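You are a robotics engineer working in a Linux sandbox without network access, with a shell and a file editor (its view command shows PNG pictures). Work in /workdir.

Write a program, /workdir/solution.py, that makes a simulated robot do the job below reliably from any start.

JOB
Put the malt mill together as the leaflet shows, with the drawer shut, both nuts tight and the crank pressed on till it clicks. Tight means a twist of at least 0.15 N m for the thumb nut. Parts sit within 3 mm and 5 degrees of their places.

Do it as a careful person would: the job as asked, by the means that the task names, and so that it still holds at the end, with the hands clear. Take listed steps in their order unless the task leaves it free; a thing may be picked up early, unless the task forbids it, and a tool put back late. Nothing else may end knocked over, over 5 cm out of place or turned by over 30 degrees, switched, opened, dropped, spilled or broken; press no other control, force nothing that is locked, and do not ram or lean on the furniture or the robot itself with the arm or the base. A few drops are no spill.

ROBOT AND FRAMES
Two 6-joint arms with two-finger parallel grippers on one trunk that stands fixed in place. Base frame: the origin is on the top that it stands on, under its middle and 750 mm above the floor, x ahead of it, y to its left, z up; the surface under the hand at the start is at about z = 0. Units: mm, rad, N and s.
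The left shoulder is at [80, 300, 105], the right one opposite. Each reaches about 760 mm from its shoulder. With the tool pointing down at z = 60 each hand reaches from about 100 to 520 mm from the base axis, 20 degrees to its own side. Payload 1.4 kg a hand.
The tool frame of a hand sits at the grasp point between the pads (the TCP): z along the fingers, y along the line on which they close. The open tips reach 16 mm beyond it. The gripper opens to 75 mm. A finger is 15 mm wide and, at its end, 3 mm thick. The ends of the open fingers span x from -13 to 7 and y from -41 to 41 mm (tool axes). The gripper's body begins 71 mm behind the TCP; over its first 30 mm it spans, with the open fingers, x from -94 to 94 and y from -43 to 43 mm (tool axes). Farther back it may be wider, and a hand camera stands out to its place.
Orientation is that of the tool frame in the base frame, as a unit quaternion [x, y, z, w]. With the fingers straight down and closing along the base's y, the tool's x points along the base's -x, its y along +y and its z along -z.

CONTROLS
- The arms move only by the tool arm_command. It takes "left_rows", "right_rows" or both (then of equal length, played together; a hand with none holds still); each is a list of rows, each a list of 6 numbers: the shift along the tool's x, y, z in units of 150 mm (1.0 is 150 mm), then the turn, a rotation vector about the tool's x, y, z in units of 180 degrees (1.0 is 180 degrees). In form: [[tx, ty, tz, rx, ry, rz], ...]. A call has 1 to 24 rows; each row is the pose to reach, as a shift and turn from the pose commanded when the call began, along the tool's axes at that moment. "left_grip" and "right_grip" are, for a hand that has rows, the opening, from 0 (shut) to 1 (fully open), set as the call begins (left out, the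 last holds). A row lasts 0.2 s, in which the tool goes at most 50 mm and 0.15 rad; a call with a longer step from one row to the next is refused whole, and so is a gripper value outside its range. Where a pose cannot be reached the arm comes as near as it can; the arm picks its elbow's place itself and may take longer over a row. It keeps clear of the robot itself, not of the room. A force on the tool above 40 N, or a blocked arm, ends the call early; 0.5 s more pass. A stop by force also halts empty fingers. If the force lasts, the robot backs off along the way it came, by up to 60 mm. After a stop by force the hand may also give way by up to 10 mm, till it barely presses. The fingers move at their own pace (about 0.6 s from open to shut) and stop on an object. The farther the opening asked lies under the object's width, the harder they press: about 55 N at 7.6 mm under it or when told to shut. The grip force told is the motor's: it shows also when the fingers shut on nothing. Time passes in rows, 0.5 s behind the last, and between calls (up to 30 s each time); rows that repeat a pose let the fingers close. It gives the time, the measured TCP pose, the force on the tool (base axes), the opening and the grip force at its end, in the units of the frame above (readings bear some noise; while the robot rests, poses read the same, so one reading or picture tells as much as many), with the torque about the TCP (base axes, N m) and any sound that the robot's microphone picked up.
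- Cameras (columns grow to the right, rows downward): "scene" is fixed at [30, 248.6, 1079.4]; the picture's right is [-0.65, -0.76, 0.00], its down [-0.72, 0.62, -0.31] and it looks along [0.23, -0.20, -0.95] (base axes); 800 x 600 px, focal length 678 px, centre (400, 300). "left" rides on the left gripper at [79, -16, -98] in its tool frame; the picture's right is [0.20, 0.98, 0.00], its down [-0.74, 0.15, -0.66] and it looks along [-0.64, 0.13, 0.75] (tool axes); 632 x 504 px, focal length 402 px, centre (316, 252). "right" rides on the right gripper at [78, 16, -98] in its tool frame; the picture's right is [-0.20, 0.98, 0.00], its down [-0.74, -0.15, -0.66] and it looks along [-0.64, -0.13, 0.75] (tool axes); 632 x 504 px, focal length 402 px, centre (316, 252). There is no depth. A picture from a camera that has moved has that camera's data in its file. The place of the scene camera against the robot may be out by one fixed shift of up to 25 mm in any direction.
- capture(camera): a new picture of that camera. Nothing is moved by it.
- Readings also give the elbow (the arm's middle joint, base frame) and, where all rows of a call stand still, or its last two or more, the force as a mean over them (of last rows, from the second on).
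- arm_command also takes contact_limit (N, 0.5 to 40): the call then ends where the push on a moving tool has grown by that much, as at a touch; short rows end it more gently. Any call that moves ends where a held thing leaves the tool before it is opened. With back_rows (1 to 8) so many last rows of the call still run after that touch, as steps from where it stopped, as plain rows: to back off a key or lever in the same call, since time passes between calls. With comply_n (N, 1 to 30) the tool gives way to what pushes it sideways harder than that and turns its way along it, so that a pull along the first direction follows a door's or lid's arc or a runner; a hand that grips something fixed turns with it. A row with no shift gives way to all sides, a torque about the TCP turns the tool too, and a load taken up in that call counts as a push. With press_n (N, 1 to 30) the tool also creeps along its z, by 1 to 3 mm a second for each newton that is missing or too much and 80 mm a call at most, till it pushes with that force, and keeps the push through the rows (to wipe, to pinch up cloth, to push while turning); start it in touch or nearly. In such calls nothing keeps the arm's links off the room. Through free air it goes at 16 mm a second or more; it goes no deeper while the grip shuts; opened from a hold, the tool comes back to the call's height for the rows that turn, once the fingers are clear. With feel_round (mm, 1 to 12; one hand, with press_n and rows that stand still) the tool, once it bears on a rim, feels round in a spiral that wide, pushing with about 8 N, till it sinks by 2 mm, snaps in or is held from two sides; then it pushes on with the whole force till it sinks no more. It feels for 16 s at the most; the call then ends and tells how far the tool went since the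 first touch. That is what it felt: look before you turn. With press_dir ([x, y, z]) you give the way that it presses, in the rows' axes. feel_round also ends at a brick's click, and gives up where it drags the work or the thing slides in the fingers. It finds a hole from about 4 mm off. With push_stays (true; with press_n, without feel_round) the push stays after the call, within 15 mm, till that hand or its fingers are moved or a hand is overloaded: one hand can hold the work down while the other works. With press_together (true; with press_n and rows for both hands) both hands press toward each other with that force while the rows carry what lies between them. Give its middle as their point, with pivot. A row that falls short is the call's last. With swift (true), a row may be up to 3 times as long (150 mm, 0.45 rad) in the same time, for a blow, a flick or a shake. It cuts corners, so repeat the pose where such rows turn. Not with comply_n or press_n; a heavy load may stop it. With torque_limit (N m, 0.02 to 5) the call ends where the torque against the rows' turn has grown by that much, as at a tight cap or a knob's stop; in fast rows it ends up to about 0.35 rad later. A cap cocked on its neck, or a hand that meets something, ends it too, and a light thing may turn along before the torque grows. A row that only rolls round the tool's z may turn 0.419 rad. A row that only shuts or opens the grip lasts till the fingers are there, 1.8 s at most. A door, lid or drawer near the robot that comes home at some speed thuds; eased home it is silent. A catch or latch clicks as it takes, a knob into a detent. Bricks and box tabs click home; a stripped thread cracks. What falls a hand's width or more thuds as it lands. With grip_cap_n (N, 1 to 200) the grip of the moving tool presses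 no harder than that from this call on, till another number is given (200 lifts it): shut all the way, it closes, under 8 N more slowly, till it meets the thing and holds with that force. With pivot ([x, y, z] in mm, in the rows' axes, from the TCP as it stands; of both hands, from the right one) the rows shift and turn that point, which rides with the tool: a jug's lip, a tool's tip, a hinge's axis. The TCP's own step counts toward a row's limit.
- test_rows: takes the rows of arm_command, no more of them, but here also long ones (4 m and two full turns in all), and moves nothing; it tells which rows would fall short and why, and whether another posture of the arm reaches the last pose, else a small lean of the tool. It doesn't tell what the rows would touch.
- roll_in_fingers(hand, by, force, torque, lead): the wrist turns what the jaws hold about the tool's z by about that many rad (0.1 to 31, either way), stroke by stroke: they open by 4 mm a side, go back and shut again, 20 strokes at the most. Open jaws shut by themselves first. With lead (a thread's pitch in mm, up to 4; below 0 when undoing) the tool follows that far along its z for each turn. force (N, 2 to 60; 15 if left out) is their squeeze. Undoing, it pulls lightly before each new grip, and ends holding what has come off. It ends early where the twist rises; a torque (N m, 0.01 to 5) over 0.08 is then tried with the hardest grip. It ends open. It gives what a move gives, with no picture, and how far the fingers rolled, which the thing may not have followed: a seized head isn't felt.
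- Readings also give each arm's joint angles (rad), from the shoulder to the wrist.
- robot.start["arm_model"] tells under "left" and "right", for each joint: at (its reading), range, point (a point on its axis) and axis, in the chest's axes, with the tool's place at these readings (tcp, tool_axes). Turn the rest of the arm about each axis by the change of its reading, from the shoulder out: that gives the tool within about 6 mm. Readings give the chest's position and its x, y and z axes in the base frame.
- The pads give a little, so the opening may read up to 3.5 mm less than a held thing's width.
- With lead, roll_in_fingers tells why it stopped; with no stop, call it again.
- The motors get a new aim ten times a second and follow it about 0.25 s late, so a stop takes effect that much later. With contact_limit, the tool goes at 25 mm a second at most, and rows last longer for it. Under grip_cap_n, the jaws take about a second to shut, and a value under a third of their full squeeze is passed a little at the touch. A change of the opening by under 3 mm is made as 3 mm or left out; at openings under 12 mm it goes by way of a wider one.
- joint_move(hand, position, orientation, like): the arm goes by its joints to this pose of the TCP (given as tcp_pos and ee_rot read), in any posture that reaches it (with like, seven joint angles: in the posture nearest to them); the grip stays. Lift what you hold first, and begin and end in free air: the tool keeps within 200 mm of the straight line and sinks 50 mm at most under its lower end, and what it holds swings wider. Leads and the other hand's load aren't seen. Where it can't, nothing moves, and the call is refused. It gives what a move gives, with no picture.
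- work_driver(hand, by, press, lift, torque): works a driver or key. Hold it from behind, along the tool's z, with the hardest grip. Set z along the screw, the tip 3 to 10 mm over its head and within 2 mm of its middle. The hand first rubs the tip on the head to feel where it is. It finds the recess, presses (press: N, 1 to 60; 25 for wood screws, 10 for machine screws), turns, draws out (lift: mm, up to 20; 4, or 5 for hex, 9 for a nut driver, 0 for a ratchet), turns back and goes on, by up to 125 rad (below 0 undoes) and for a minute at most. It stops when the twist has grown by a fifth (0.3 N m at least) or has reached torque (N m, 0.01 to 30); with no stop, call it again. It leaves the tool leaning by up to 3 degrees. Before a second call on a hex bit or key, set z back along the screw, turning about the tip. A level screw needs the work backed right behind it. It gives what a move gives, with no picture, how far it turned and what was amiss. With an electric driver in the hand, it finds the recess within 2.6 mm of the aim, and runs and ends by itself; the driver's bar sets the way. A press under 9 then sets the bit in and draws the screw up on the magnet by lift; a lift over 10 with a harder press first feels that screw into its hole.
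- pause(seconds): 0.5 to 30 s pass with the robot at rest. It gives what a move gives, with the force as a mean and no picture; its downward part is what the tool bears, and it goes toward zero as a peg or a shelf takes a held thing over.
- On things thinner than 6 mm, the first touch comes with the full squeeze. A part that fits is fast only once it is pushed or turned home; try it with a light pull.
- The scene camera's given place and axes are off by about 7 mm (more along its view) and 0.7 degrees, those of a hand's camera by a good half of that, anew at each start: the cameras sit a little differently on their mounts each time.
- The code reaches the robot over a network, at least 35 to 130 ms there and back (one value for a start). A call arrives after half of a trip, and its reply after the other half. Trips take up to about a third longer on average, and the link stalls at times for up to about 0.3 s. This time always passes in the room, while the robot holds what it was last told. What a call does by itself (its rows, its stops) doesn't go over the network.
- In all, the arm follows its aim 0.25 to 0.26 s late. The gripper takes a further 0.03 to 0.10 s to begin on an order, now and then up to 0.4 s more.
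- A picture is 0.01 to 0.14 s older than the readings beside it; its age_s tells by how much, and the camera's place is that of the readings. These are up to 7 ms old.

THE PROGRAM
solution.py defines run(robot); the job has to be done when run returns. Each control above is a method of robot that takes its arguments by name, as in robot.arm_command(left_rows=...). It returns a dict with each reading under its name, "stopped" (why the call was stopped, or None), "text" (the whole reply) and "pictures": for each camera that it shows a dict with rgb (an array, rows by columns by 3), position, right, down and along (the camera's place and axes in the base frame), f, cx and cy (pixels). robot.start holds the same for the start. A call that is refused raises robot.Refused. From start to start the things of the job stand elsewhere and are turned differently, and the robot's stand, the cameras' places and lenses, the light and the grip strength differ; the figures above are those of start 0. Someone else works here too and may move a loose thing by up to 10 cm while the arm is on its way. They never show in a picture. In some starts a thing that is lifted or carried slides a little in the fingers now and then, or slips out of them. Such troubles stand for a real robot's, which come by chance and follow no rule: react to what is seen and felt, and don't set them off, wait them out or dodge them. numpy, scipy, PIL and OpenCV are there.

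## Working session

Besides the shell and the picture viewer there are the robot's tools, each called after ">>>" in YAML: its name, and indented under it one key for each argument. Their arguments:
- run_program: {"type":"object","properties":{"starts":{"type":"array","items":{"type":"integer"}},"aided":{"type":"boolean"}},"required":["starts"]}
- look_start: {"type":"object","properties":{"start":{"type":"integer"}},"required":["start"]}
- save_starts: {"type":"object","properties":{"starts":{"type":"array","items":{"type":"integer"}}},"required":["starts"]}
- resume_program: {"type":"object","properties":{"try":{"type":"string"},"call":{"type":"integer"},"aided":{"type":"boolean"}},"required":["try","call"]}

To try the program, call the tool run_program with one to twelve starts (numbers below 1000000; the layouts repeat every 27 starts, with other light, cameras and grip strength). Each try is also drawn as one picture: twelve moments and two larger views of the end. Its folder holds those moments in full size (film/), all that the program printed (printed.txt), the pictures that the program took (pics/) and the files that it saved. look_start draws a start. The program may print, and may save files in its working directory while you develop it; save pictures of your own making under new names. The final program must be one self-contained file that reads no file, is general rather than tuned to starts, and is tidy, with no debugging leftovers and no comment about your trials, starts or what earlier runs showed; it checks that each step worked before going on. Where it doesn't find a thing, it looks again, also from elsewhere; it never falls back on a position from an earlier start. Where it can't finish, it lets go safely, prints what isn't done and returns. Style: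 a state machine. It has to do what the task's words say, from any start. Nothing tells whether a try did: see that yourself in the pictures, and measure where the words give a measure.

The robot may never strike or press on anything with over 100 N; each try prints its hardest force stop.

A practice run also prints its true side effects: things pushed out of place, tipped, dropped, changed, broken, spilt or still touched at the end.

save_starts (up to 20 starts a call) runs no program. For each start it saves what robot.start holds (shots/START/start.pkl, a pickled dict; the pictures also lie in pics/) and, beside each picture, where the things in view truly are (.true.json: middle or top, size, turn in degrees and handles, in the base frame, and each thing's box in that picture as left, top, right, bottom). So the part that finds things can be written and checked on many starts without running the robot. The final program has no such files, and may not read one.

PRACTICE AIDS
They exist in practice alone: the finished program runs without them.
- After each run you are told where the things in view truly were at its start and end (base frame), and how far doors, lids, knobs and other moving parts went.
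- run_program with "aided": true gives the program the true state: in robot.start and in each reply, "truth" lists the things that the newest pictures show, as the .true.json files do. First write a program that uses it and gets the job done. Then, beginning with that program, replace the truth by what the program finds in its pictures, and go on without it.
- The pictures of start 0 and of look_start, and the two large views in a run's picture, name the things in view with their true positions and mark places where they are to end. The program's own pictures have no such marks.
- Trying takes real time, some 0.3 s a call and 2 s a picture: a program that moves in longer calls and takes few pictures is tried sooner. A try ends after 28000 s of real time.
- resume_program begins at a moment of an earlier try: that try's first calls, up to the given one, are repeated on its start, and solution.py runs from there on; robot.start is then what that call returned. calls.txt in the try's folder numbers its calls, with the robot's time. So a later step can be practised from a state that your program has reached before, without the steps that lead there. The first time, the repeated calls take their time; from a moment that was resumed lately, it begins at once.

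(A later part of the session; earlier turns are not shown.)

```bash
cd /workdir; wc -l src/*.py; ls runs | tail -5
```

```text
   185 src/10_geometry.py
   262 src/20_shapes.py
   169 src/30_belief.py
   293 src/40_vision.py
   314 src/50_motion.py
   422 src/60_world.py
   264 src/70_grasps.py
    75 src/75_floor.py
   437 src/80_skills.py
   283 src/90_job.py
     1 src/dev_0.py
    16 src/dev_a.py
    23 src/dev_b.py
    17 src/dev_c.py
    13 src/dev_d.py
    16 src/dev_h.py
   106 src/dev_hooks.py
     7 src/dev_survey.py
  2903 total
053_start11
053_start14
053_start6
053_start8
053_start9
```

```bash
cd /workdir; cat src/90_job.py
```

```text
# ------------------------------------------------------------------------------------------ job

DRAWER_HOME, CRANK_HOME = pose((0, -9.7, 7.9)), pose((91.8, -SLOT_Y, AXLE_Z))
ROLLS = about(X, np.arange(-2, 3) * PI / 12)
TURNS = np.arange(-12, 12) * PI / 12


class Task:
    """One step of the leaflet: any one of the `parts` goes into the seat, by the skill `feed`, and is then made fast.

    It counts as seated `within` so many mm and degrees.
    """

    def __init__(self, label, parts, seat, feed, fasten=None, within=(2.8, 4.5)):
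        self.label, self.parts, self.seat, self.feed, self.fasten, self.within = label, parts, seat, feed, fasten, within
        self.part, self.fed, self.fast, self.done, self.effort = None, False, False, False, 0

    def misfit(self):
        """The nearest of the seat's poses, and how far the part is from it in mm and rad, leaving out turns that do not matter."""
        local, homes = inv(self.seat.base.pose) @ self.part.pose, self.seat.poses
        axes = [X] if self.part.shape is CRANK else [X, Y, Z] if self.part.shape.spin is None else [self.part.shape.spin]
        home = homes[gap(homes, local)[1].argmin()]
        return home, norm((local - home)[:3, 3]), max(norm((local - home)[:3, :3] @ axis) for axis in axes)


class Job(Worker):
    """The state machine: each state is a method that returns the next one."""
    PATIENCE = 90     # the effort spent on one task: a state counts 1, a setback other than a slip 8

    def __init__(self, robot):
        super().__init__(robot)
        self.tasks = self.list_tasks()
        self.task, self.move, self.stand, self.stood_for = self.tasks[0], None, None, None
        self.misses = 0      # how often the present grasp has been tried at the seat
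        self.state = self.look_round

    def list_tasks(self):
        frame, (drive, short) = self.frame, self.rollers
        return [
            Task("the drawer", [self.drawer],
                 Seat(frame, DRAWER_HOME, -122 * Y, [45, 55, 65], detours=inv(DRAWER_HOME) @ drawer_at_mouth(*DRAWER_ENTRY[0])),
                 self.enter_drawer, self.shut_drawer, (2.4, 4.5)),
            *(Task("the " + roller.name, [roller], Seat(frame, pose((0, y, AXLE_Z)) @ turns[:, None] @ ROLLS, 46 * Z, [0, 6, 11, 15, 18, 21]),
                   self.insert, within=(6, 8))      # a roller that is not home hangs far higher
              for roller, y, turns in ((drive, -SLOT_Y, HALF_TURN[:1]), (short, SLOT_Y, HALF_TURN))),
            *(Task("a bearing cap", self.caps, Seat(frame, pose((x, 0, CHEEK_TOP)) @ HALF_TURN, 26 * Z, [0, 3, 6, 9]), self.insert)
              for x in (-STUD_X, STUD_X)),
            *(Task("a thumb nut", self.nuts, Seat(frame, pose((x, 0, 152.2)) @ about(Z, TURNS), 14 * Z, [4.5], detours=about(Z, -SWEEP), lean=50 * DEG),
                   self.start_nut, self.screw, (2, 8)) for x in (-STUD_X, STUD_X)),
            Task("the crank", [self.crank], Seat(drive, pose(92.3 * X) @ about(X, TURNS), 20 * X, [3], np.abs(TURNS)), self.press_on),
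            Task("the hopper", [self.hopper], Seat(frame, pose(LEDGE_Z * Z) @ HALF_TURN, 82 * Z, [0, 4]), self.insert),
            Task("the lid", [self.lid], Seat(self.hopper, pose(143 * Z) @ QUARTER_TURNS, 19 * Z, [0, 2]), self.insert)]

    def run(self):
        while self.state:
            if TRACE: dev_state(self)
            self.task.effort += 1
            try:
                self.state = self.state()
            except Exception as setback:
                if TRACE and not isinstance(setback, Setback): __import__('traceback').print_exc(file=sys.stdout)
                print(f"{self.task.label}: {setback}")
                self.task.effort += 0 if isinstance(setback, Slip) else 8
                self.state = self.choose
            if self.task.effort > self.PATIENCE and self.state in (self.choose, self.fasten) and not self.task.done:
                self.state = self.give_up

    @property
    def holder(self):
        return next((hand for hand in self.hands if hand.load), None)

    # ---- states

    def look_round(self):
        self.survey()
        return self.choose

    def choose(self):
        """Works out, from what is known, what is to be done next."""
        if not self.explored:
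            return self.look_round
        task = next((task for task in self.tasks if not task.done), None)
        if not task and self.task is not self.tasks[0]:
            self.task = self.tasks[0]
            self.drawer.doubt(CREPT)
            return self.check
        if not task:
            return self.finish
        self.task = task
        if not self.frame.known:
            self.relocate(self.frame)
        if self.holder:
            return self.carry
        if task.fed:
            return self.check
        task.parts = [part for part in task.parts if part not in self.fitted]
        for part in task.parts:
            if not part.known:
                self.relocate(part)
        if task in self.tasks[:2] and self.stood_for is not task:
            return self.stand_frame
        return self.fetch

    def stand_frame(self):
        """Slides the frame to where the drawer can be put in, and then to where the rest of the work is within reach."""
        slides = Slides(self.obstacles(self.mill), self.frame.pose)
        if self.stand is None:
            work = self.work_stand(slides)
            self.stand = slides.stands[self.drawer_stand(slides, work) if self.task is self.tasks[0] else work]
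            if TRACE: print('   stand', self.stand[:2, 3], log(self.stand)[5] / DEG, 'from', self.frame.pose[:2, 3], log(self.frame.pose)[5] / DEG)
        far, turn = gap(self.frame.pose, self.stand)
        path = slides.path(slides.nearest(self.stand))
        move, count = self.best_haul(path) if far > 12 or turn > 7 * DEG else (NO_MOVE, 0)
        if TRACE and count: print('   haul', move.hand.name, '%.1f' % move.cost, move.grasp[:3, 3], lean(self.frame.pose @ move.grasp), count, len(path))
        if count:
            self.drag(move, path[:count])
        else:
            self.stand, self.stood_for = None, self.task
        return self.choose

    def fetch(self):
        """Picks up a part, with a grasp that takes it to its seat or else to a stopover."""
        task = self.task
        for thing in (*task.parts, task.seat.base):
            if thing.shape.spin is X:
                thing.relabel(about(X, np.arctan2(-thing.pose[2, 1], thing.pose[2, 2])))
        move, part = min(((plan(self.hands, part, task.seat), part) for part in task.parts), key=lambda option: option[0].cost)
        for thing in task.parts if move.cost > 2 * REGRASP_COST else []:
            option = cheapest([plan(self.hands, thing, stopovers(self.hands, thing, self.rests(thing), task.seat)),
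                               *(plan_handover(hand, thing, task.seat) for hand in self.hands)])
            if option.cost < min(move.cost, NO_WAY):
                move, part = option, thing
        if not move.hand:
            self.miss(task.parts[task.effort % len(task.parts)])
        if TRACE: print('   fetch', part.name, '%.1f' % move.cost, move.hand.name, move.grasp[:3, 3], 'lean', lean(part.pose @ move.grasp), 'stopover' if move.cost > 6 else move.short)
        task.part, self.misses = part, 0
        seated = part.rides_on(self.frame)
        self.pick(move, part)
        self.lift(move.hand, -task.seat.length * task.seat.way_in if seated else LIFT * Z)
        return self.carry

    def carry(self):
        """Takes what is held to its seat; if that cannot be done well, passes it to the other hand or puts it down to be taken anew."""
        hand, thing, seat = self.holder, self.holder.load, self.task.seat
        self.move = plan_held(hand, seat) if self.misses < 2 else NO_MOVE
        if self.move.cost > 2 * REGRASP_COST:
            rests = stopovers(self.hands, thing, self.rests(thing), seat)
            stopover = plan_held(hand, rests)
            passing = handover(thing, [Move(0, hand, hand.pinch, inv(thing.local), None, 0)] * (self.misses < 2), seat)
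            if TRACE: print('   regrasp %.1f stopover %.1f passing %.1f' % (self.move.cost, stopover.cost, passing.cost), *([stopover.home[:3, 3], stopover.home[2, :3]] if stopover.hand else []))
            if passing.cost < min(stopover.cost, self.move.cost):
                self.misses += 1
                self.pass_over(passing)
                self.misses = 0
                return self.carry
            if stopover.cost < self.move.cost:
                self.set_down(stopover, rests)
                return self.choose
        if np.isinf(self.move.cost):
            self.put_aside(hand)
            return self.choose
        self.misses += 1
        self.hover(self.move, seat)
        return self.feed

    def feed(self):
        task, move, seat, part = self.task, self.move, self.task.seat, self.task.part
        try:
            task.feed(move, seat)
        except Setback:
            if move.hand.load:
                move.hand.relax()
                left = (seat.along(move.home, seat.length) - part.pose)[:3, 3] @ seat.way_in
                self.lift(move.hand, left * seat.way_in)
            else:      # it may have stayed in its seat
                part.put(inv(self.frame.pose) @ seat.along(move.home, move.short), NUDGED, self.frame)
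                task.fed, task.fast = True, not task.fasten and part is not self.crank
                move.hand.relax()
                move.hand.grip(move.pinch.loose)
                move.hand.withdraw(move.hand.pose, RETREAT)
            raise
        task.fed, task.fast = True, not task.fasten
        self.release(move.hand, self.frame, spread(0.7, DEG))
        if task.fasten:
            self.look(move.hand.other, self.frame, part)
            return self.fasten
        if part is self.crank:
            part.put(CRANK_HOME, spread(1.5, np.array([10, 1.5, 1.5]) * DEG), self.frame)
        else:
            part.put(move.home, spread(1.5, 1.5 * DEG), seat.base)
        return self.check

    def fasten(self):
        self.task.effort += 3
        self.task.fasten(self.task.part, self.task.misfit()[0])
        self.task.fast = True
        return self.check

    def check(self):
        """Measures the part on the mill, from as many places as it takes to be sure."""
        task, part, sights = self.task, self.task.part, []
        task.done, self.fitted = False, [thing for thing in self.fitted if thing is not part]
        for k, hand in enumerate(3 * sorted(self.hands, key=lambda hand: norm(hand.pose[:3, 3] - part.middle))):
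            if k >= 2:
                self.park(hand.other)
            if part in (self.look(hand, self.frame, part) if k < 2 else self.observe(hand, [self.frame, part], part.middle, away_from=sights)):
                sights.append(unit(part.middle - hand.camera.pose[:3, 3]))
            home, far, turn = task.misfit()
            if k and sights and far < 0.7 * task.within[0] and turn < 0.7 * task.within[1] * DEG and np.trace(self.belief.cov(part.seen_from(self.frame)[1])[:3, :3]) < 1.5:
                break
        if not sights:
            task.fed = False
            self.relocate(part)
        home, far, turn = task.misfit()
        if TRACE: print('   check', k, len(sights), log(inv(task.seat.base.pose @ home) @ part.pose) * np.repeat([1, 57.3], 3))
        if far < task.seat.length + 10:
            part.attach(self.frame)
        if far > task.within[0] or turn > task.within[1] * DEG or not task.fast:
            aside = norm(np.cross((task.seat.base.pose @ home - part.pose)[:3, 3], task.seat.way_in))
            task.fed = bool(task.fasten) and aside < 5 and far < 0.7 * task.seat.length and turn < 15 * DEG
            if task.fed:
                return self.fasten
            raise Setback(f"it sits {far:.0f} mm and {turn / DEG:.0f} degrees off")
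        if part.shape.spin is X:
            part.put(home, spread(0.4, 0.3 * DEG), self.frame)
        task.fed = task.done = True
        self.fitted.append(part)
        return self.choose

    def give_up(self):
        """Puts down what is held and clears the hands."""
            if self.holder:
                self.put_aside(self.holder)
        return self.finish

    def finish(self):
        for hand in self.hands:
                self.park(hand)
        left = [task.label for task in self.tasks if not task.done]
        print("Not done: " + ", ".join(left) + "." if left else "The mill is put together.")

    # ---- where the frame is to stand

    def work_stand(self, slides):
        """The arm beside the rollers works best with the frame's length across its reach and the crank's end ahead."""
        side = np.sign(self.rollers[0].pose[1, 3]) if self.rollers[0].known else -1
        out = slides.stands[:, :2, 3] - LINK_ENDS[0, :2] * (1, side)
        askew = np.arccos(np.clip((unit(out) * (slides.stands @ about(Z, -side * 80 * DEG))[:, :2, 0]).sum(1), -1, 1))
        return np.argmin(((norm(out) - 320) / 60) ** 2 + (askew / (15 * DEG)) ** 2 + (15 / np.maximum(slides.room, 1)) ** 2
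                         + (np.maximum(190 - slides.stands[:, 0, 3], 0) / 30) ** 2 + slides.costs / 600)

    def drawer_stand(self, slides, work):
        """A stand, little off the way to the stand `work`, with room and reach for the drawer before its mouth."""
        room = np.minimum(slides.floor.room_round(slides.stands, (-75, 85), (-205, -60)), slides.room - 5)
        costs = np.where(room > 4, (slides.costs + slides.costs_from(work)) / 150 + 8 / np.maximum(room, 4), np.inf)
        best = np.inf, None
        for _ in range(50):
            k = costs.argmin()
            if costs[k] + 3.5 > best[0] or np.isinf(costs[k]):
                break
            with self.frame.supposed(slides.stands[k]):
                cost = costs[k] + min(plan(self.hands, self.drawer, self.task.seat).cost, 12)
                with self.drawer.supposed(self.task.seat.along(DRAWER_HOME, 55)):
                    cost += plan(self.hands, self.drawer, Seat(self.frame, DRAWER_HOME, -55 * Y), POKES).cost
            best = min(best, (cost, k), key=lambda option: option[0])
            far, turn = gap(slides.stands[np.isfinite(costs)], slides.stands[k])
            costs[np.nonzero(np.isfinite(costs))[0][(far < 45) & (turn < 15 * DEG)]] = np.inf
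        if best[1] is None:
            raise Setback("there is no room for it before the frame")
        return best[1]

    # ---- what some parts need beyond that

    def shut_drawer(self, drawer, home):
        self.push(drawer, home, -Y, 12)


def run(robot):
    Job(robot).run()
```

```bash
cd /workdir; cat src/80_skills.py
```

```text
# --------------------------------------------------------------------------------------- skills

FRAME_FRICTION = 14
WEIGHTS = {DRIVE_ROLLER: 5.4, SHORT_ROLLER: 5.1, HOPPER: 3}
PITCH, NUT_TORQUE, SWEEP = 1.0, 0.25, 80 * DEG      # SWEEP is the first stroke on a nut
DRAWER_ENTRY = [(4, -6, 4, 1), (4, 7, 4, 1), (-4, 7, -1, 1), (-5, 9, -2.5, 0.5), (-5, 13, -3, 0), (-4, 20, -2, 0), (1.4, 30, 1, 0)]


def drawer_at_mouth(side_gap, depth, top_gap, skew):
    """The drawer's pose on the frame, given by how an upper back corner stands in the mouth and how far that corner leads."""
    return pose((71.5 - side_gap, depth - 60, 60.4 - top_gap), skew * np.array([-12, 0, 8]) * DEG) @ pose((-70.1, -54.3, -51.1))


class Worker(World):
    """The world, and the skills that change it."""

    def survey(self):
        views = []
        with self.wary(UNEXPLORED):
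            for hand in self.hands:
                self.rise(hand)
            for hand in self.hands:
                self.park(hand)
            for hand in self.hands:
                own = self.tour(hand, TABLE_SPOTS[TABLE_SPOTS[:, 1] * hand.side > -130], 11)
                self.park(hand)
                self.learn_mount(own[::2])
                views += own
        self.make_out(views)

    def make_out(self, views):
        """Finds the things in the views, the large ones first, which calibrate the arms for the small ones."""
        for view in views:
            view.place()
            view.overlook([])
        if not self.first_sight(views):
            raise Setback("the frame is not found")
        self.calibrate(views, [self.frame], ((0.6, 0.45), (0.45, 0.4), (0.3, 0.4), (0.25, 0.35)))
        self.face_frame(views)
        self.find(self.leaflet, views, (520, -250), (720, 250))
        large = [self.drawer, self.lid, self.hopper]
        for thing in large:
            self.find(thing, views)
        for board, side in zip(self.boards, (-1, 1)):
            self.find(board, views, (200, 275 * side - 175), (450, 275 * side + 175))
        self.calibrate(views, large + self.boards, ((0.3, 0.35), (0.15, 0.3)))
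        self.explored = True
        for thing in (*large, *self.rollers, self.crank, *self.caps, *self.nuts):
            if not thing.known and not self.find(thing, views):
                with contextlib.suppress(Setback):
                    self.relocate(thing)

    def neighbours(self, thing, point):
        """The other things that come near the point."""
        return [other for other in self.things if other.known and not other.rides_on(thing) and other is not self.leaflet
                and other.shape.heights(apply(inv(other.pose), point)[None]).min() < 50]

    def pick(self, move, thing):
        hand, pinch = move.hand, move.pinch
        if not hand.other.load:
            self.park(hand.other)
        hand.grip(pinch.wide)
        distances = APPROACH + np.array([0, 12, 24])
        outside = np.nan_to_num(hand.model.solve(thing.pose @ move.grasp @ back(distances)))
        k = np.where(joint_room(outside) > 0, np.minimum(hand.clearance(outside), 12), -np.inf).argmax()
        hand.travel(outside[k])
        for here, there in ((distances[k], 15), (15, 0)):
            tool = thing.pose @ move.grasp
            seen = self.look(hand, *self.neighbours(thing, tool[:3, 3]) * (there > 0), thing)
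            if not hand.other.load and (thing not in seen if there and not thing.confirmed else thing.denied):
                hand.withdraw(hand.pose, max(APPROACH - here, 5))
                self.miss(thing)
            tool = thing.pose @ move.grasp
            if np.isinf(pick_costs(hand, thing, pinch, tool[None], need=0)[0]):
                hand.withdraw(hand.pose, max(APPROACH - here, 5))
                raise Setback(f"the {thing.name} has to be taken another way")
            hand.settle(tool @ back(here), 5, 1)
            if not hand.line(tool @ back(there), 10):
                break
        arrived = (inv(hand.pose) @ tool)[2, 3] < 5
        if arrived:
            hand.settle(tool, 0.8, 2)
            if thing is self.frame:      # it does not give way to the first finger, which must come gently
                hand.grip(0, 25)
            hand.grip(0)
        if not arrived or not max(pinch.width - 4.5, 0.4 * pinch.width) < hand.opening < pinch.width + 2:
            if TRACE: print('   missed', arrived, hand.opening)
            hand.relax()
            hand.grip(pinch.wide)
            hand.withdraw(hand.pose, APPROACH)
            thing.doubt(NUDGED)
            if hand.other.load:
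                raise Setback(f"the fingers missed the {thing.name}")
            self.miss(thing)
        to_thing = adjoint(inv(inv(hand.pose) @ thing.pose))
        thing.attach(hand.model, to_thing @ spread((0.4, 1.5, 0.4), np.array([2.5, 1.5, 2.5]) * DEG) @ to_thing.T)
        hand.load, hand.pinch, hand.other.load, thing.confirmed = thing, pinch, None, False

    def pass_over(self, passing):
        giver, thing = passing.giving.hand, passing.giving.hand.load
        self.park(giver.other)
        giver.travel(giver.model.solve(passing.place @ inv(thing.local)))
        self.pick(passing.taking, thing)
        giver.model.burden, giver.other.model.burden = 0, giver.model.burden
        giver.grip(giver.pinch.wide)
        giver.withdraw(giver.pose, APPROACH)
        self.look(giver.other, thing)

    def lift(self, hand, shift):
        top, hand.model.burden = pose(shift) @ hand.pose, WEIGHTS.get(hand.load.shape, 1.5)
        hand.line(top, 8)
        hand.settle(top, 4, 2)
        if not self.look(hand, hand.load):
            self.look(hand, hand.load, afar=True)

    def guide(self, hand, goal, way, step=4.0, give=np.inf, most=np.inf):
        """Takes the tool along `way` to the pose `goal` in short steps, making up for the lag after each.

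        It stops where it trails by `give` mm or pushes with `most` N, and returns how far it is short of the goal.
        With a `give`, it also yields to the sides.
        """
        hand.spring = np.zeros(6)
        for _ in range(60):
            left = (goal[:3, 3] - hand.pose[:3, 3]) @ way
            if TRACE and (VERBOSE or left < 0.4 or hand.lag @ way > give): print('      left %.1f' % left, 'off', hand.pose[:3, 3] - goal[:3, 3] + left * way, '%.1f' % (gap(goal, hand.pose)[1] / DEG), 'lag', hand.lag, 'F', hand.force.round())
            if left < 0.4 or hand.lag @ way > give or -hand.force @ way > most:
                break
            if np.isfinite(give):
                hand.spring = hand.spring * 3.5 / max(norm(np.cross(hand.lag, way)), 3.5)
            aim = pose(-way * max(left - step, 0)) @ goal
            if not hand.line(between(pose(way * min(left, step)) @ hand.pose, aim, 0.6)):
                break
        return (goal[:3, 3] - hand.pose[:3, 3]) @ way

    def hover(self, move, seat):
        """Brings the load to the outer end of the seat's way, and lines it up by what both cameras see."""
        hand, thing = move.hand, move.hand.load
        things = list(dict.fromkeys([self.frame, seat.base, thing]))

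        def tool(distance):
            return seat.along(move.home, distance) @ inv(thing.local)

        self.park(hand.other)
        outside = hand.model.solve(tool(seat.length + np.array([15, 10, 5, 0])))
        hand.travel(outside[np.argmax(joint_room(outside) > 0)])
        seen = self.look(hand, *things)
        spot = seat.along(move.home, seat.length)[:3, 3]
        sight = unit(spot - hand.camera.pose[:3, 3])
        sights = [unit(sight - k * (sight @ seat.way_in) * seat.way_in) for k in range(3)]      # the second look is to be from the side
        for _ in range(2):
            seen += self.observe(hand.other, things, spot, [hand.model.solve(tool(move.short))], sights)
            if all(thing in seen for thing in things):
                break
            sights.append(unit(spot - hand.other.camera.pose[:3, 3]))
        if self.frame not in seen:
            self.miss(self.frame)
        hand.line(tool(seat.length), 5)
        for eye in (hand.other, hand):
            self.look(eye, *things)
        hand.settle(tool(seat.length), 1.2)

    def aim_anew(self, move, seat, distance, attempt):
        """Looks with both cameras and lines the load up again, `distance` from home and, at later attempts, a little aside.  Returns that shift."""
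        hand, thing = move.hand, move.hand.load
        for eye in (hand.other, hand):
            self.look(eye, *dict.fromkeys([self.frame, seat.base, thing]))
        if TRACE: print('    caught', log(inv(seat.along(move.home, distance)) @ thing.pose) * np.repeat([1, 57.3], 3))
        aside = pose(np.cross(seat.way_in, RANDOM.normal(size=3)) * min(0.2 * attempt, 1.2))
        hand.settle(aside @ seat.along(move.home, distance) @ inv(thing.local), 1.2)
        return aside

    def insert(self, move, seat):
        """Feeds the load into the seat; where it catches, it is drawn back a little and aimed anew."""
        hand, thing = move.hand, move.hand.load
        way, aside = seat.way_in, np.eye(4)
        for attempt in range(8):
            left = self.guide(hand, aside @ seat.along(move.home, move.short) @ inv(thing.local), way, give=3 + 3 * norm(way[:2]))
            if left < 1.5 + (seat.shorts.max() - move.short) * (attempt > 0):
                return
            hand.relax()
            hand.line(pose(-3 * way) @ hand.pose, 4)
            aside = self.aim_anew(move, seat, move.short + left + 3, attempt)
        raise Setback(f"the {thing.name} does not go in")

    def start_nut(self, move, seat):
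        """Sets a nut on its stud and turns it, till the thread holds it against a light pull."""
        hand, nut, aside = move.hand, move.hand.load, np.eye(4)
        for attempt in range(8):
            self.guide(hand, aside @ seat.along(move.home, move.short) @ inv(nut.local), -Z, give=3)
            self.twist(hand, self.frame.pose @ move.home, SWEEP, 0.8)
            hand.relax()
            at_rest = hand.q
            for _ in range(3):
                hand.line(pose(3 * Z) @ hand.pose, 4)
                if TRACE: print('      pull', hand.lag, hand.force.round())
                if hand.force[2] < -7 and hand.lag[2] > 2.5:
                    hand.play(np.tile(at_rest, (2, 1)), np.zeros(6))
                    return
            hand.spring = np.zeros(6)
            hand.line(seat.along(move.home, seat.length) @ inv(nut.local), 30)
            aside = self.aim_anew(move, seat, seat.length, attempt)
        raise Setback("the nut does not catch on its thread")

    def enter_drawer(self, move, seat):
        """Leads the drawer in by an upper back corner, rests that in the mouth's corner and swings the rest in after it."""
        hand, way = move.hand, seat.way_in
        tools = self.frame.pose @ np.array([drawer_at_mouth(*stage) for stage in DRAWER_ENTRY]) @ inv(self.drawer.local)
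        hand.settle(tools[0], 1.2)
        hand.follow(hand.model.solve(tools[1:]), 0.12)
        for _ in range(3):
            left = (seat.along(move.home, move.short)[:3, 3] - self.drawer.pose[:3, 3]) @ way
            if TRACE: print('      left %.1f' % left, log(inv(seat.along(move.home, move.short + left)) @ self.drawer.pose) * np.repeat([1, 57.3], 3), 'F', hand.force.round())
            if left < 4:
                return
            hand.line(pose(min(left, 10) * way) @ hand.pose, 4)
        if left > 14:
            raise Setback("the drawer does not go in")

    def release(self, hand, onto, noise, retreat=RETREAT):
        thing, tool = hand.load, hand.pose
        hand.relax()
        thing.attach(onto, noise)
        hand.load, hand.model.burden = None, 0
        hand.grip(hand.pinch.loose)
        hand.settle(tool, 1.5, 1)
        hand.withdraw(tool, retreat)

    def rests(self, thing):
        """Poses at which the thing can be put down, on the most open spots: a row for each side that it can lie on."""
        spots = np.array(list(itertools.product(range(140, 461, 10), range(-460, 461, 10), [0.0])))
        reach = norm((thing.shape.corners - thing.shape.pieces[0].mean(0))[:, :2]).max()
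        room = Floor(self.obstacles([thing]), over_boards=True).room(spots) - reach
        room[np.abs(self.beyond_boards(spots)) < 0.8 * reach + 5] = -np.inf
        spots[:, 2] = self.ground(spots)
        worth = np.minimum(room, 45) + 0.4 * np.minimum(room, 130) - 0.08 * np.abs(norm(np.abs(spots[:, :2]) - LINK_ENDS[0, :2]) - 300) - 0.03 * norm(spots - thing.middle)
        chosen = []
        while len(chosen) < 7 and (not chosen or room[worth.argmax()] > 8 and worth.max() > -np.inf):
            chosen.append(spots[worth.argmax()])
            worth[norm(spots - chosen[-1]) < 110] = -np.inf
        lying = np.array([thing.shape.resting(up, np.inf)[0] for up in thing.shape.ups])
        return (pose(chosen)[:, None] @ about(Z, np.arange(24) * PI / 12)).reshape(-1, 4, 4) @ lying[:, None]

    def set_down(self, move, seat):
        hand, thing = move.hand, move.hand.load
        self.park(hand.other)
        hand.travel(hand.model.solve(seat.along(move.home, seat.length) @ inv(thing.local)))
        self.look(hand, *self.neighbours(thing, move.home[:3, 3]), thing)
        hand.line(seat.along(move.home, move.short + 8) @ inv(thing.local), 8)
        hand.spring = np.zeros(6)
        self.guide(hand, seat.along(move.home, move.short - 4) @ inv(thing.local), -Z, give=2.5)
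        self.release(hand, None, spread(1, 2 * DEG), APPROACH)
        thing.local = levelled(thing.pose, max(thing.shape.ups, key=lambda up: thing.pose[2, :3] @ up))
        if not self.look(hand, thing):
            thing.lose()

    def put_aside(self, hand):
        """Puts the load down wherever it can be, if need be from a little height."""
        seat = Seat(None, self.rests(hand.load), 25 * Z, (0, 8, 16))
        move = plan_held(hand, seat)
        if np.isinf(move.cost):
            raise Setback("no place is found to put it down")
        self.set_down(move, seat)

    def touch(self, move, thing):
        """Brings the shut fingertips to stand just before the thing."""
        hand, things = move.hand, dict.fromkeys([self.frame, thing])
        hand.grip(0)
        hand.travel(hand.model.solve(thing.pose @ move.grasp @ back(APPROACH)))
        self.look(hand, *things)
        hand.line(thing.pose @ move.grasp @ back(10), 10)
        self.look(hand, *things)
        hand.settle(thing.pose @ move.grasp, 1.5, 3)

    def push(self, thing, home, out, most):
        """Pushes a thing that is part way in its seat on the frame home with the fingertips, with `most` N at the most."""
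        seat = Seat(self.frame, home, out * max((thing.local - home)[:3, 3] @ out, 1))
        move = plan(self.hands, thing, seat, POKES)
        if not move.hand:
            raise Setback(f"no hand can push the {thing.name}")
        hand, way = move.hand, seat.way_in
        self.park(hand.other)
        self.touch(move, thing)
        left = self.guide(hand, pose((Poke.STAND_OFF + 8) * way) @ seat.along(home, 0) @ move.grasp, way, 6, most=most)
        hand.relax()
        hand.withdraw(pose(-8 * way) @ hand.pose, 20)
        thing.put(pose(max(left - 8, 0) * out) @ home, spread(1 + 2 * np.abs(out), DEG), self.frame)

    def back_up(self, hand):
        """Sets the hand's fingertips against the frame's far end, if they can get there.  Returns whether they did."""
        poke = POKES[FRAME][0]
        costs = pick_costs(hand, self.frame, poke, self.frame.pose @ poke.tools) + poke.cost
        for g in np.argsort(costs)[:min(np.isfinite(costs).sum(), 60)]:
            tool = self.frame.pose @ poke.tools[g]
            if hand.clearance(hand.model.solve(tool @ back(np.array([0, APPROACH]))), 0, self.mill).min() > 25:
                self.touch(Move(0, hand, poke, poke.tools[g], None, 0), self.frame)
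                way = self.frame.pose[:3, 0]
                self.guide(hand, pose((Poke.STAND_OFF + 4) * way) @ self.frame.pose @ poke.tools[g], way, most=6)
                return True
        return False

    def press_on(self, move, seat):
        """Sets the crank on its shaft and presses ever harder till it clicks, the other hand pressing back on the frame."""
        hand, way, self.sounds = move.hand, seat.way_in, ""
        self.insert(move, seat)
        backed = self.back_up(hand.other)
        start = hand.pose[:3, 3]
        try:
            for _ in range(20):
                push = -hand.force @ way
                if TRACE: print('      press %.1f %.1f' % (push, hand.other.force @ way), hand.pose[:3, 3] - start, hand.force.round())
                if "snap" in self.sounds or "click" in self.sounds:
                    return
                if push > 36 or (hand.pose[:3, 3] - start) @ way > 30:
                    break
                if backed and hand.other.force @ way < push - 9:
                    hand.other.bear(-4 * way, hand.other.pose[:3, 3] + 16 * hand.other.pose[:3, 2])
                hand.bear(3.5 * way, self.crank.pose[:3, 3])
            raise Setback("the crank does not click")
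        finally:
            hand.relax(0.5)
            if backed:
                hand.other.relax()
                hand.other.withdraw(pose(8 * way) @ hand.other.pose, RETREAT)
            hand.relax()

    def best_haul(self, path):
        """The Move that takes the frame farthest along the path, and how many of the path's poses it gets through."""
        best = -np.inf, NO_MOVE, 0
        for hand, pinch in itertools.product(self.hands, PINCHES[FRAME]):
            costs = pick_costs(hand, self.frame, pinch, self.frame.pose @ pinch.tools, need=3) + pinch.cost
            for grasp, cost in zip(pinch.tools[np.isfinite(costs)], costs[np.isfinite(costs)]):
                strains, q = strain(hand, path[:, None] @ grasp @ back(np.array([0, APPROACH])))
                count = np.isfinite(np.cumsum(strains)).sum()
                if count > 2 and count / 3 - cost > best[0]:
                    count = np.cumprod(hand.clearance(q[:count, 0], pinch.wide, [*self.mill, hand.other]) > 5).sum()
                    gain = count / 3 - cost - 0.2 * strains[:count].max(initial=0)
                    if count > 2 and gain > best[0]:
                        best = gain, Move(cost, hand, pinch, grasp, None, 0), count
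        return best[1:]

    def drag(self, move, path):
        """Slides the frame along the path."""
        frame = self.frame
        hand, start = move.hand, frame.pose
        self.pick(move, frame)
        path = path @ inv(start) @ frame.pose
        grasp, more_force, more_twist = inv(frame.local), np.zeros(3), 0
        try:
            for k in range(0, len(path) - 1, 3):
                part = path[k:k + 4]
                shift, turn = (part[-1] - part[0])[:3, 3], log(inv(part[0]) @ part[-1])[5] * Slides.ARM
                force, twist = (FRAME_FRICTION * value / np.hypot(norm(shift), turn) for value in (shift, turn))
                lever = frame.pose[:3, 3] + 65 * Z - hand.pose[:3, 3]      # pushed as if this low, it does not tip
                torque = (twist * Slides.ARM * Z + np.cross(lever, force + more_force)) / 1000 + more_twist * Z
                moved = hand.exert(part[1:] @ grasp, force + more_force, torque)
                # The frame stays flat, however the tool gives; the lag tells how much more push it takes.
                aim = part[-1] @ grasp
                lag, askew = (aim - hand.pose)[:3, 3], log(aim @ inv(hand.pose))[3:]
                frame.local = inv(hand.pose) @ pose(aim[:3, 3] - lag * (1, 1, 0), -askew * Z) @ pose(-aim[:3, 3]) @ part[-1]
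                more_force, more_twist = more_force + 0.25 * lag * (1, 1, 0), more_twist + 3 * askew[2]
                if TRACE: print('      drag lag', lag, askew / DEG, 'F', (force + more_force).round(), torque, 'read', hand.force.round(), hand.torque, '%.1f' % hand.opening, dev_truth(self, frame))
                if not moved or norm(askew) > 9 * DEG or norm(lag) > 25 or lag[2] < -7 or norm(more_force) > 20:
                    raise Setback("the frame does not slide as it should")
        finally:
            if hand.load:
                for _ in range(2):
                    hand.exert((frame.pose @ grasp)[None], np.zeros(3))
                hand.spring = np.zeros(6)
                frame.local = inv(hand.pose) @ pose(-frame.pose[2, 3] * Z) @ levelled(frame.pose)
                self.release(hand, None, spread(3, 3 * DEG), APPROACH)
                self.leave(frame)
                if not self.look(hand, frame):
                    self.confirm(frame)

    def twist(self, hand, axis, angle, pace=1.3):
        """Turns the tool clockwise round the z of the pose `axis`, bearing down a little.  Returns whether the twist grew tight."""
        shares = np.linspace(0, 1, 13)[1:]
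        tools = axis @ pose(np.outer(shares, -Z), np.outer(shares, -angle * Z)) @ inv(axis) @ hand.pose
        return not hand.follow(hand.model.solve(tools), pace, torque_limit=NUT_TORQUE) and "torque" in hand.stopped

    def best_stroke(self, nut, home):
        """The Move that takes a nut, on its way down to `home`, where a long clockwise stroke begins, and that stroke's angle."""
        pinch, step, best = PINCHES[NUT][0], 5 * DEG, (0, NO_MOVE, 0)
        grasps = about(Z, -np.arange(72) * step) @ pinch.tools[np.abs(pinch.tools[:, 0, 1]) > 0.999][:, None]
        tools = home @ pose(np.outer([0, 8], Z)) @ grasps[:, :, None]
        for hand in self.hands:
            costs, q = strain(hand, tools)
            rows = joint_room(q).min(-1) > 0.07
            costs[~rows] = np.inf
            if rows.any():
                costs[rows] += crowding(hand, q[rows, :1], pinch.wide, [nut], 1.5)
                gains = np.arange(40) - 0.3 * np.cumsum(np.stack([np.roll(costs, -k, 1) for k in range(40)], -1), -1)
                gains[np.isinf(strain(hand, tools @ back(RETREAT))[0])] = -np.inf
                g, start, count = np.unravel_index(gains.argmax(), gains.shape)
                best = max(best, (gains.max(), Move(0, hand, pinch, grasps[g, start], None, 0), count * step), key=lambda option: option[0])
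        if best[2] < 45 * DEG:
            raise Setback("no hand can turn the nut")
        return best[1:]

    def screw(self, nut, home):
        """Runs a nut down its stud to `home` on the frame, stroke by stroke, till two strokes running stop at the full twist."""
        move, sweep = self.best_stroke(nut, self.frame.pose @ home)
        hand, width, stops = move.hand, move.pinch.width, 0
        if TRACE: print('   stroke', hand.name, sweep / DEG, lean(move.grasp))

        def axis():
            return self.frame.pose @ pose(max((nut.local - home)[2, 3], 0) * Z) @ home

        self.park(hand.other)
        hand.grip(move.pinch.wide)
        hand.travel(hand.model.solve(axis() @ move.grasp @ back(RETREAT)))
        self.look(hand, self.frame, nut)
        hand.line(axis() @ move.grasp, 8)
        try:
            for count in range(int(11 * 2 * PI / sweep)):
                if count % 4 == 0:
                    self.look(hand, self.frame, nut)
                    if TRACE: print('      nut', count, (nut.local - home)[:3, 3], [t['centre'][2] for t in self.robot.now if 'nut' in t['name']], hand.force.round())
                hand.settle(axis() @ move.grasp, 2.5, 2)
                hand.grip(0)
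                if not width - 4 < hand.opening < width + 2:
                    raise Setback("the fingers missed the nut")
                start = hand.pose
                stops = (stops + 1) * (self.twist(hand, axis(), 30 * DEG, 0.4) if stops else self.twist(hand, axis(), sweep))
                turned = gap(start, hand.pose)[1]
                nut.local = pose(-turned * PITCH / (2 * PI) * Z) @ nut.local
                nut.doubt(spread((0, 0, 0.15), 0))
                if stops == 2:
                    return
                hand.grip(move.pinch.wide - 4)
                hand.follow(hand.model.solve(axis() @ about(Z, np.linspace(-turned, 0, 13)[1:]) @ move.grasp), 1.3)
            raise Setback("the nut does not come tight")
        finally:
            hand.grip(move.pinch.wide)
            hand.follow([hand.shifted(hand.q, 25 * Z)], 0.3)
```

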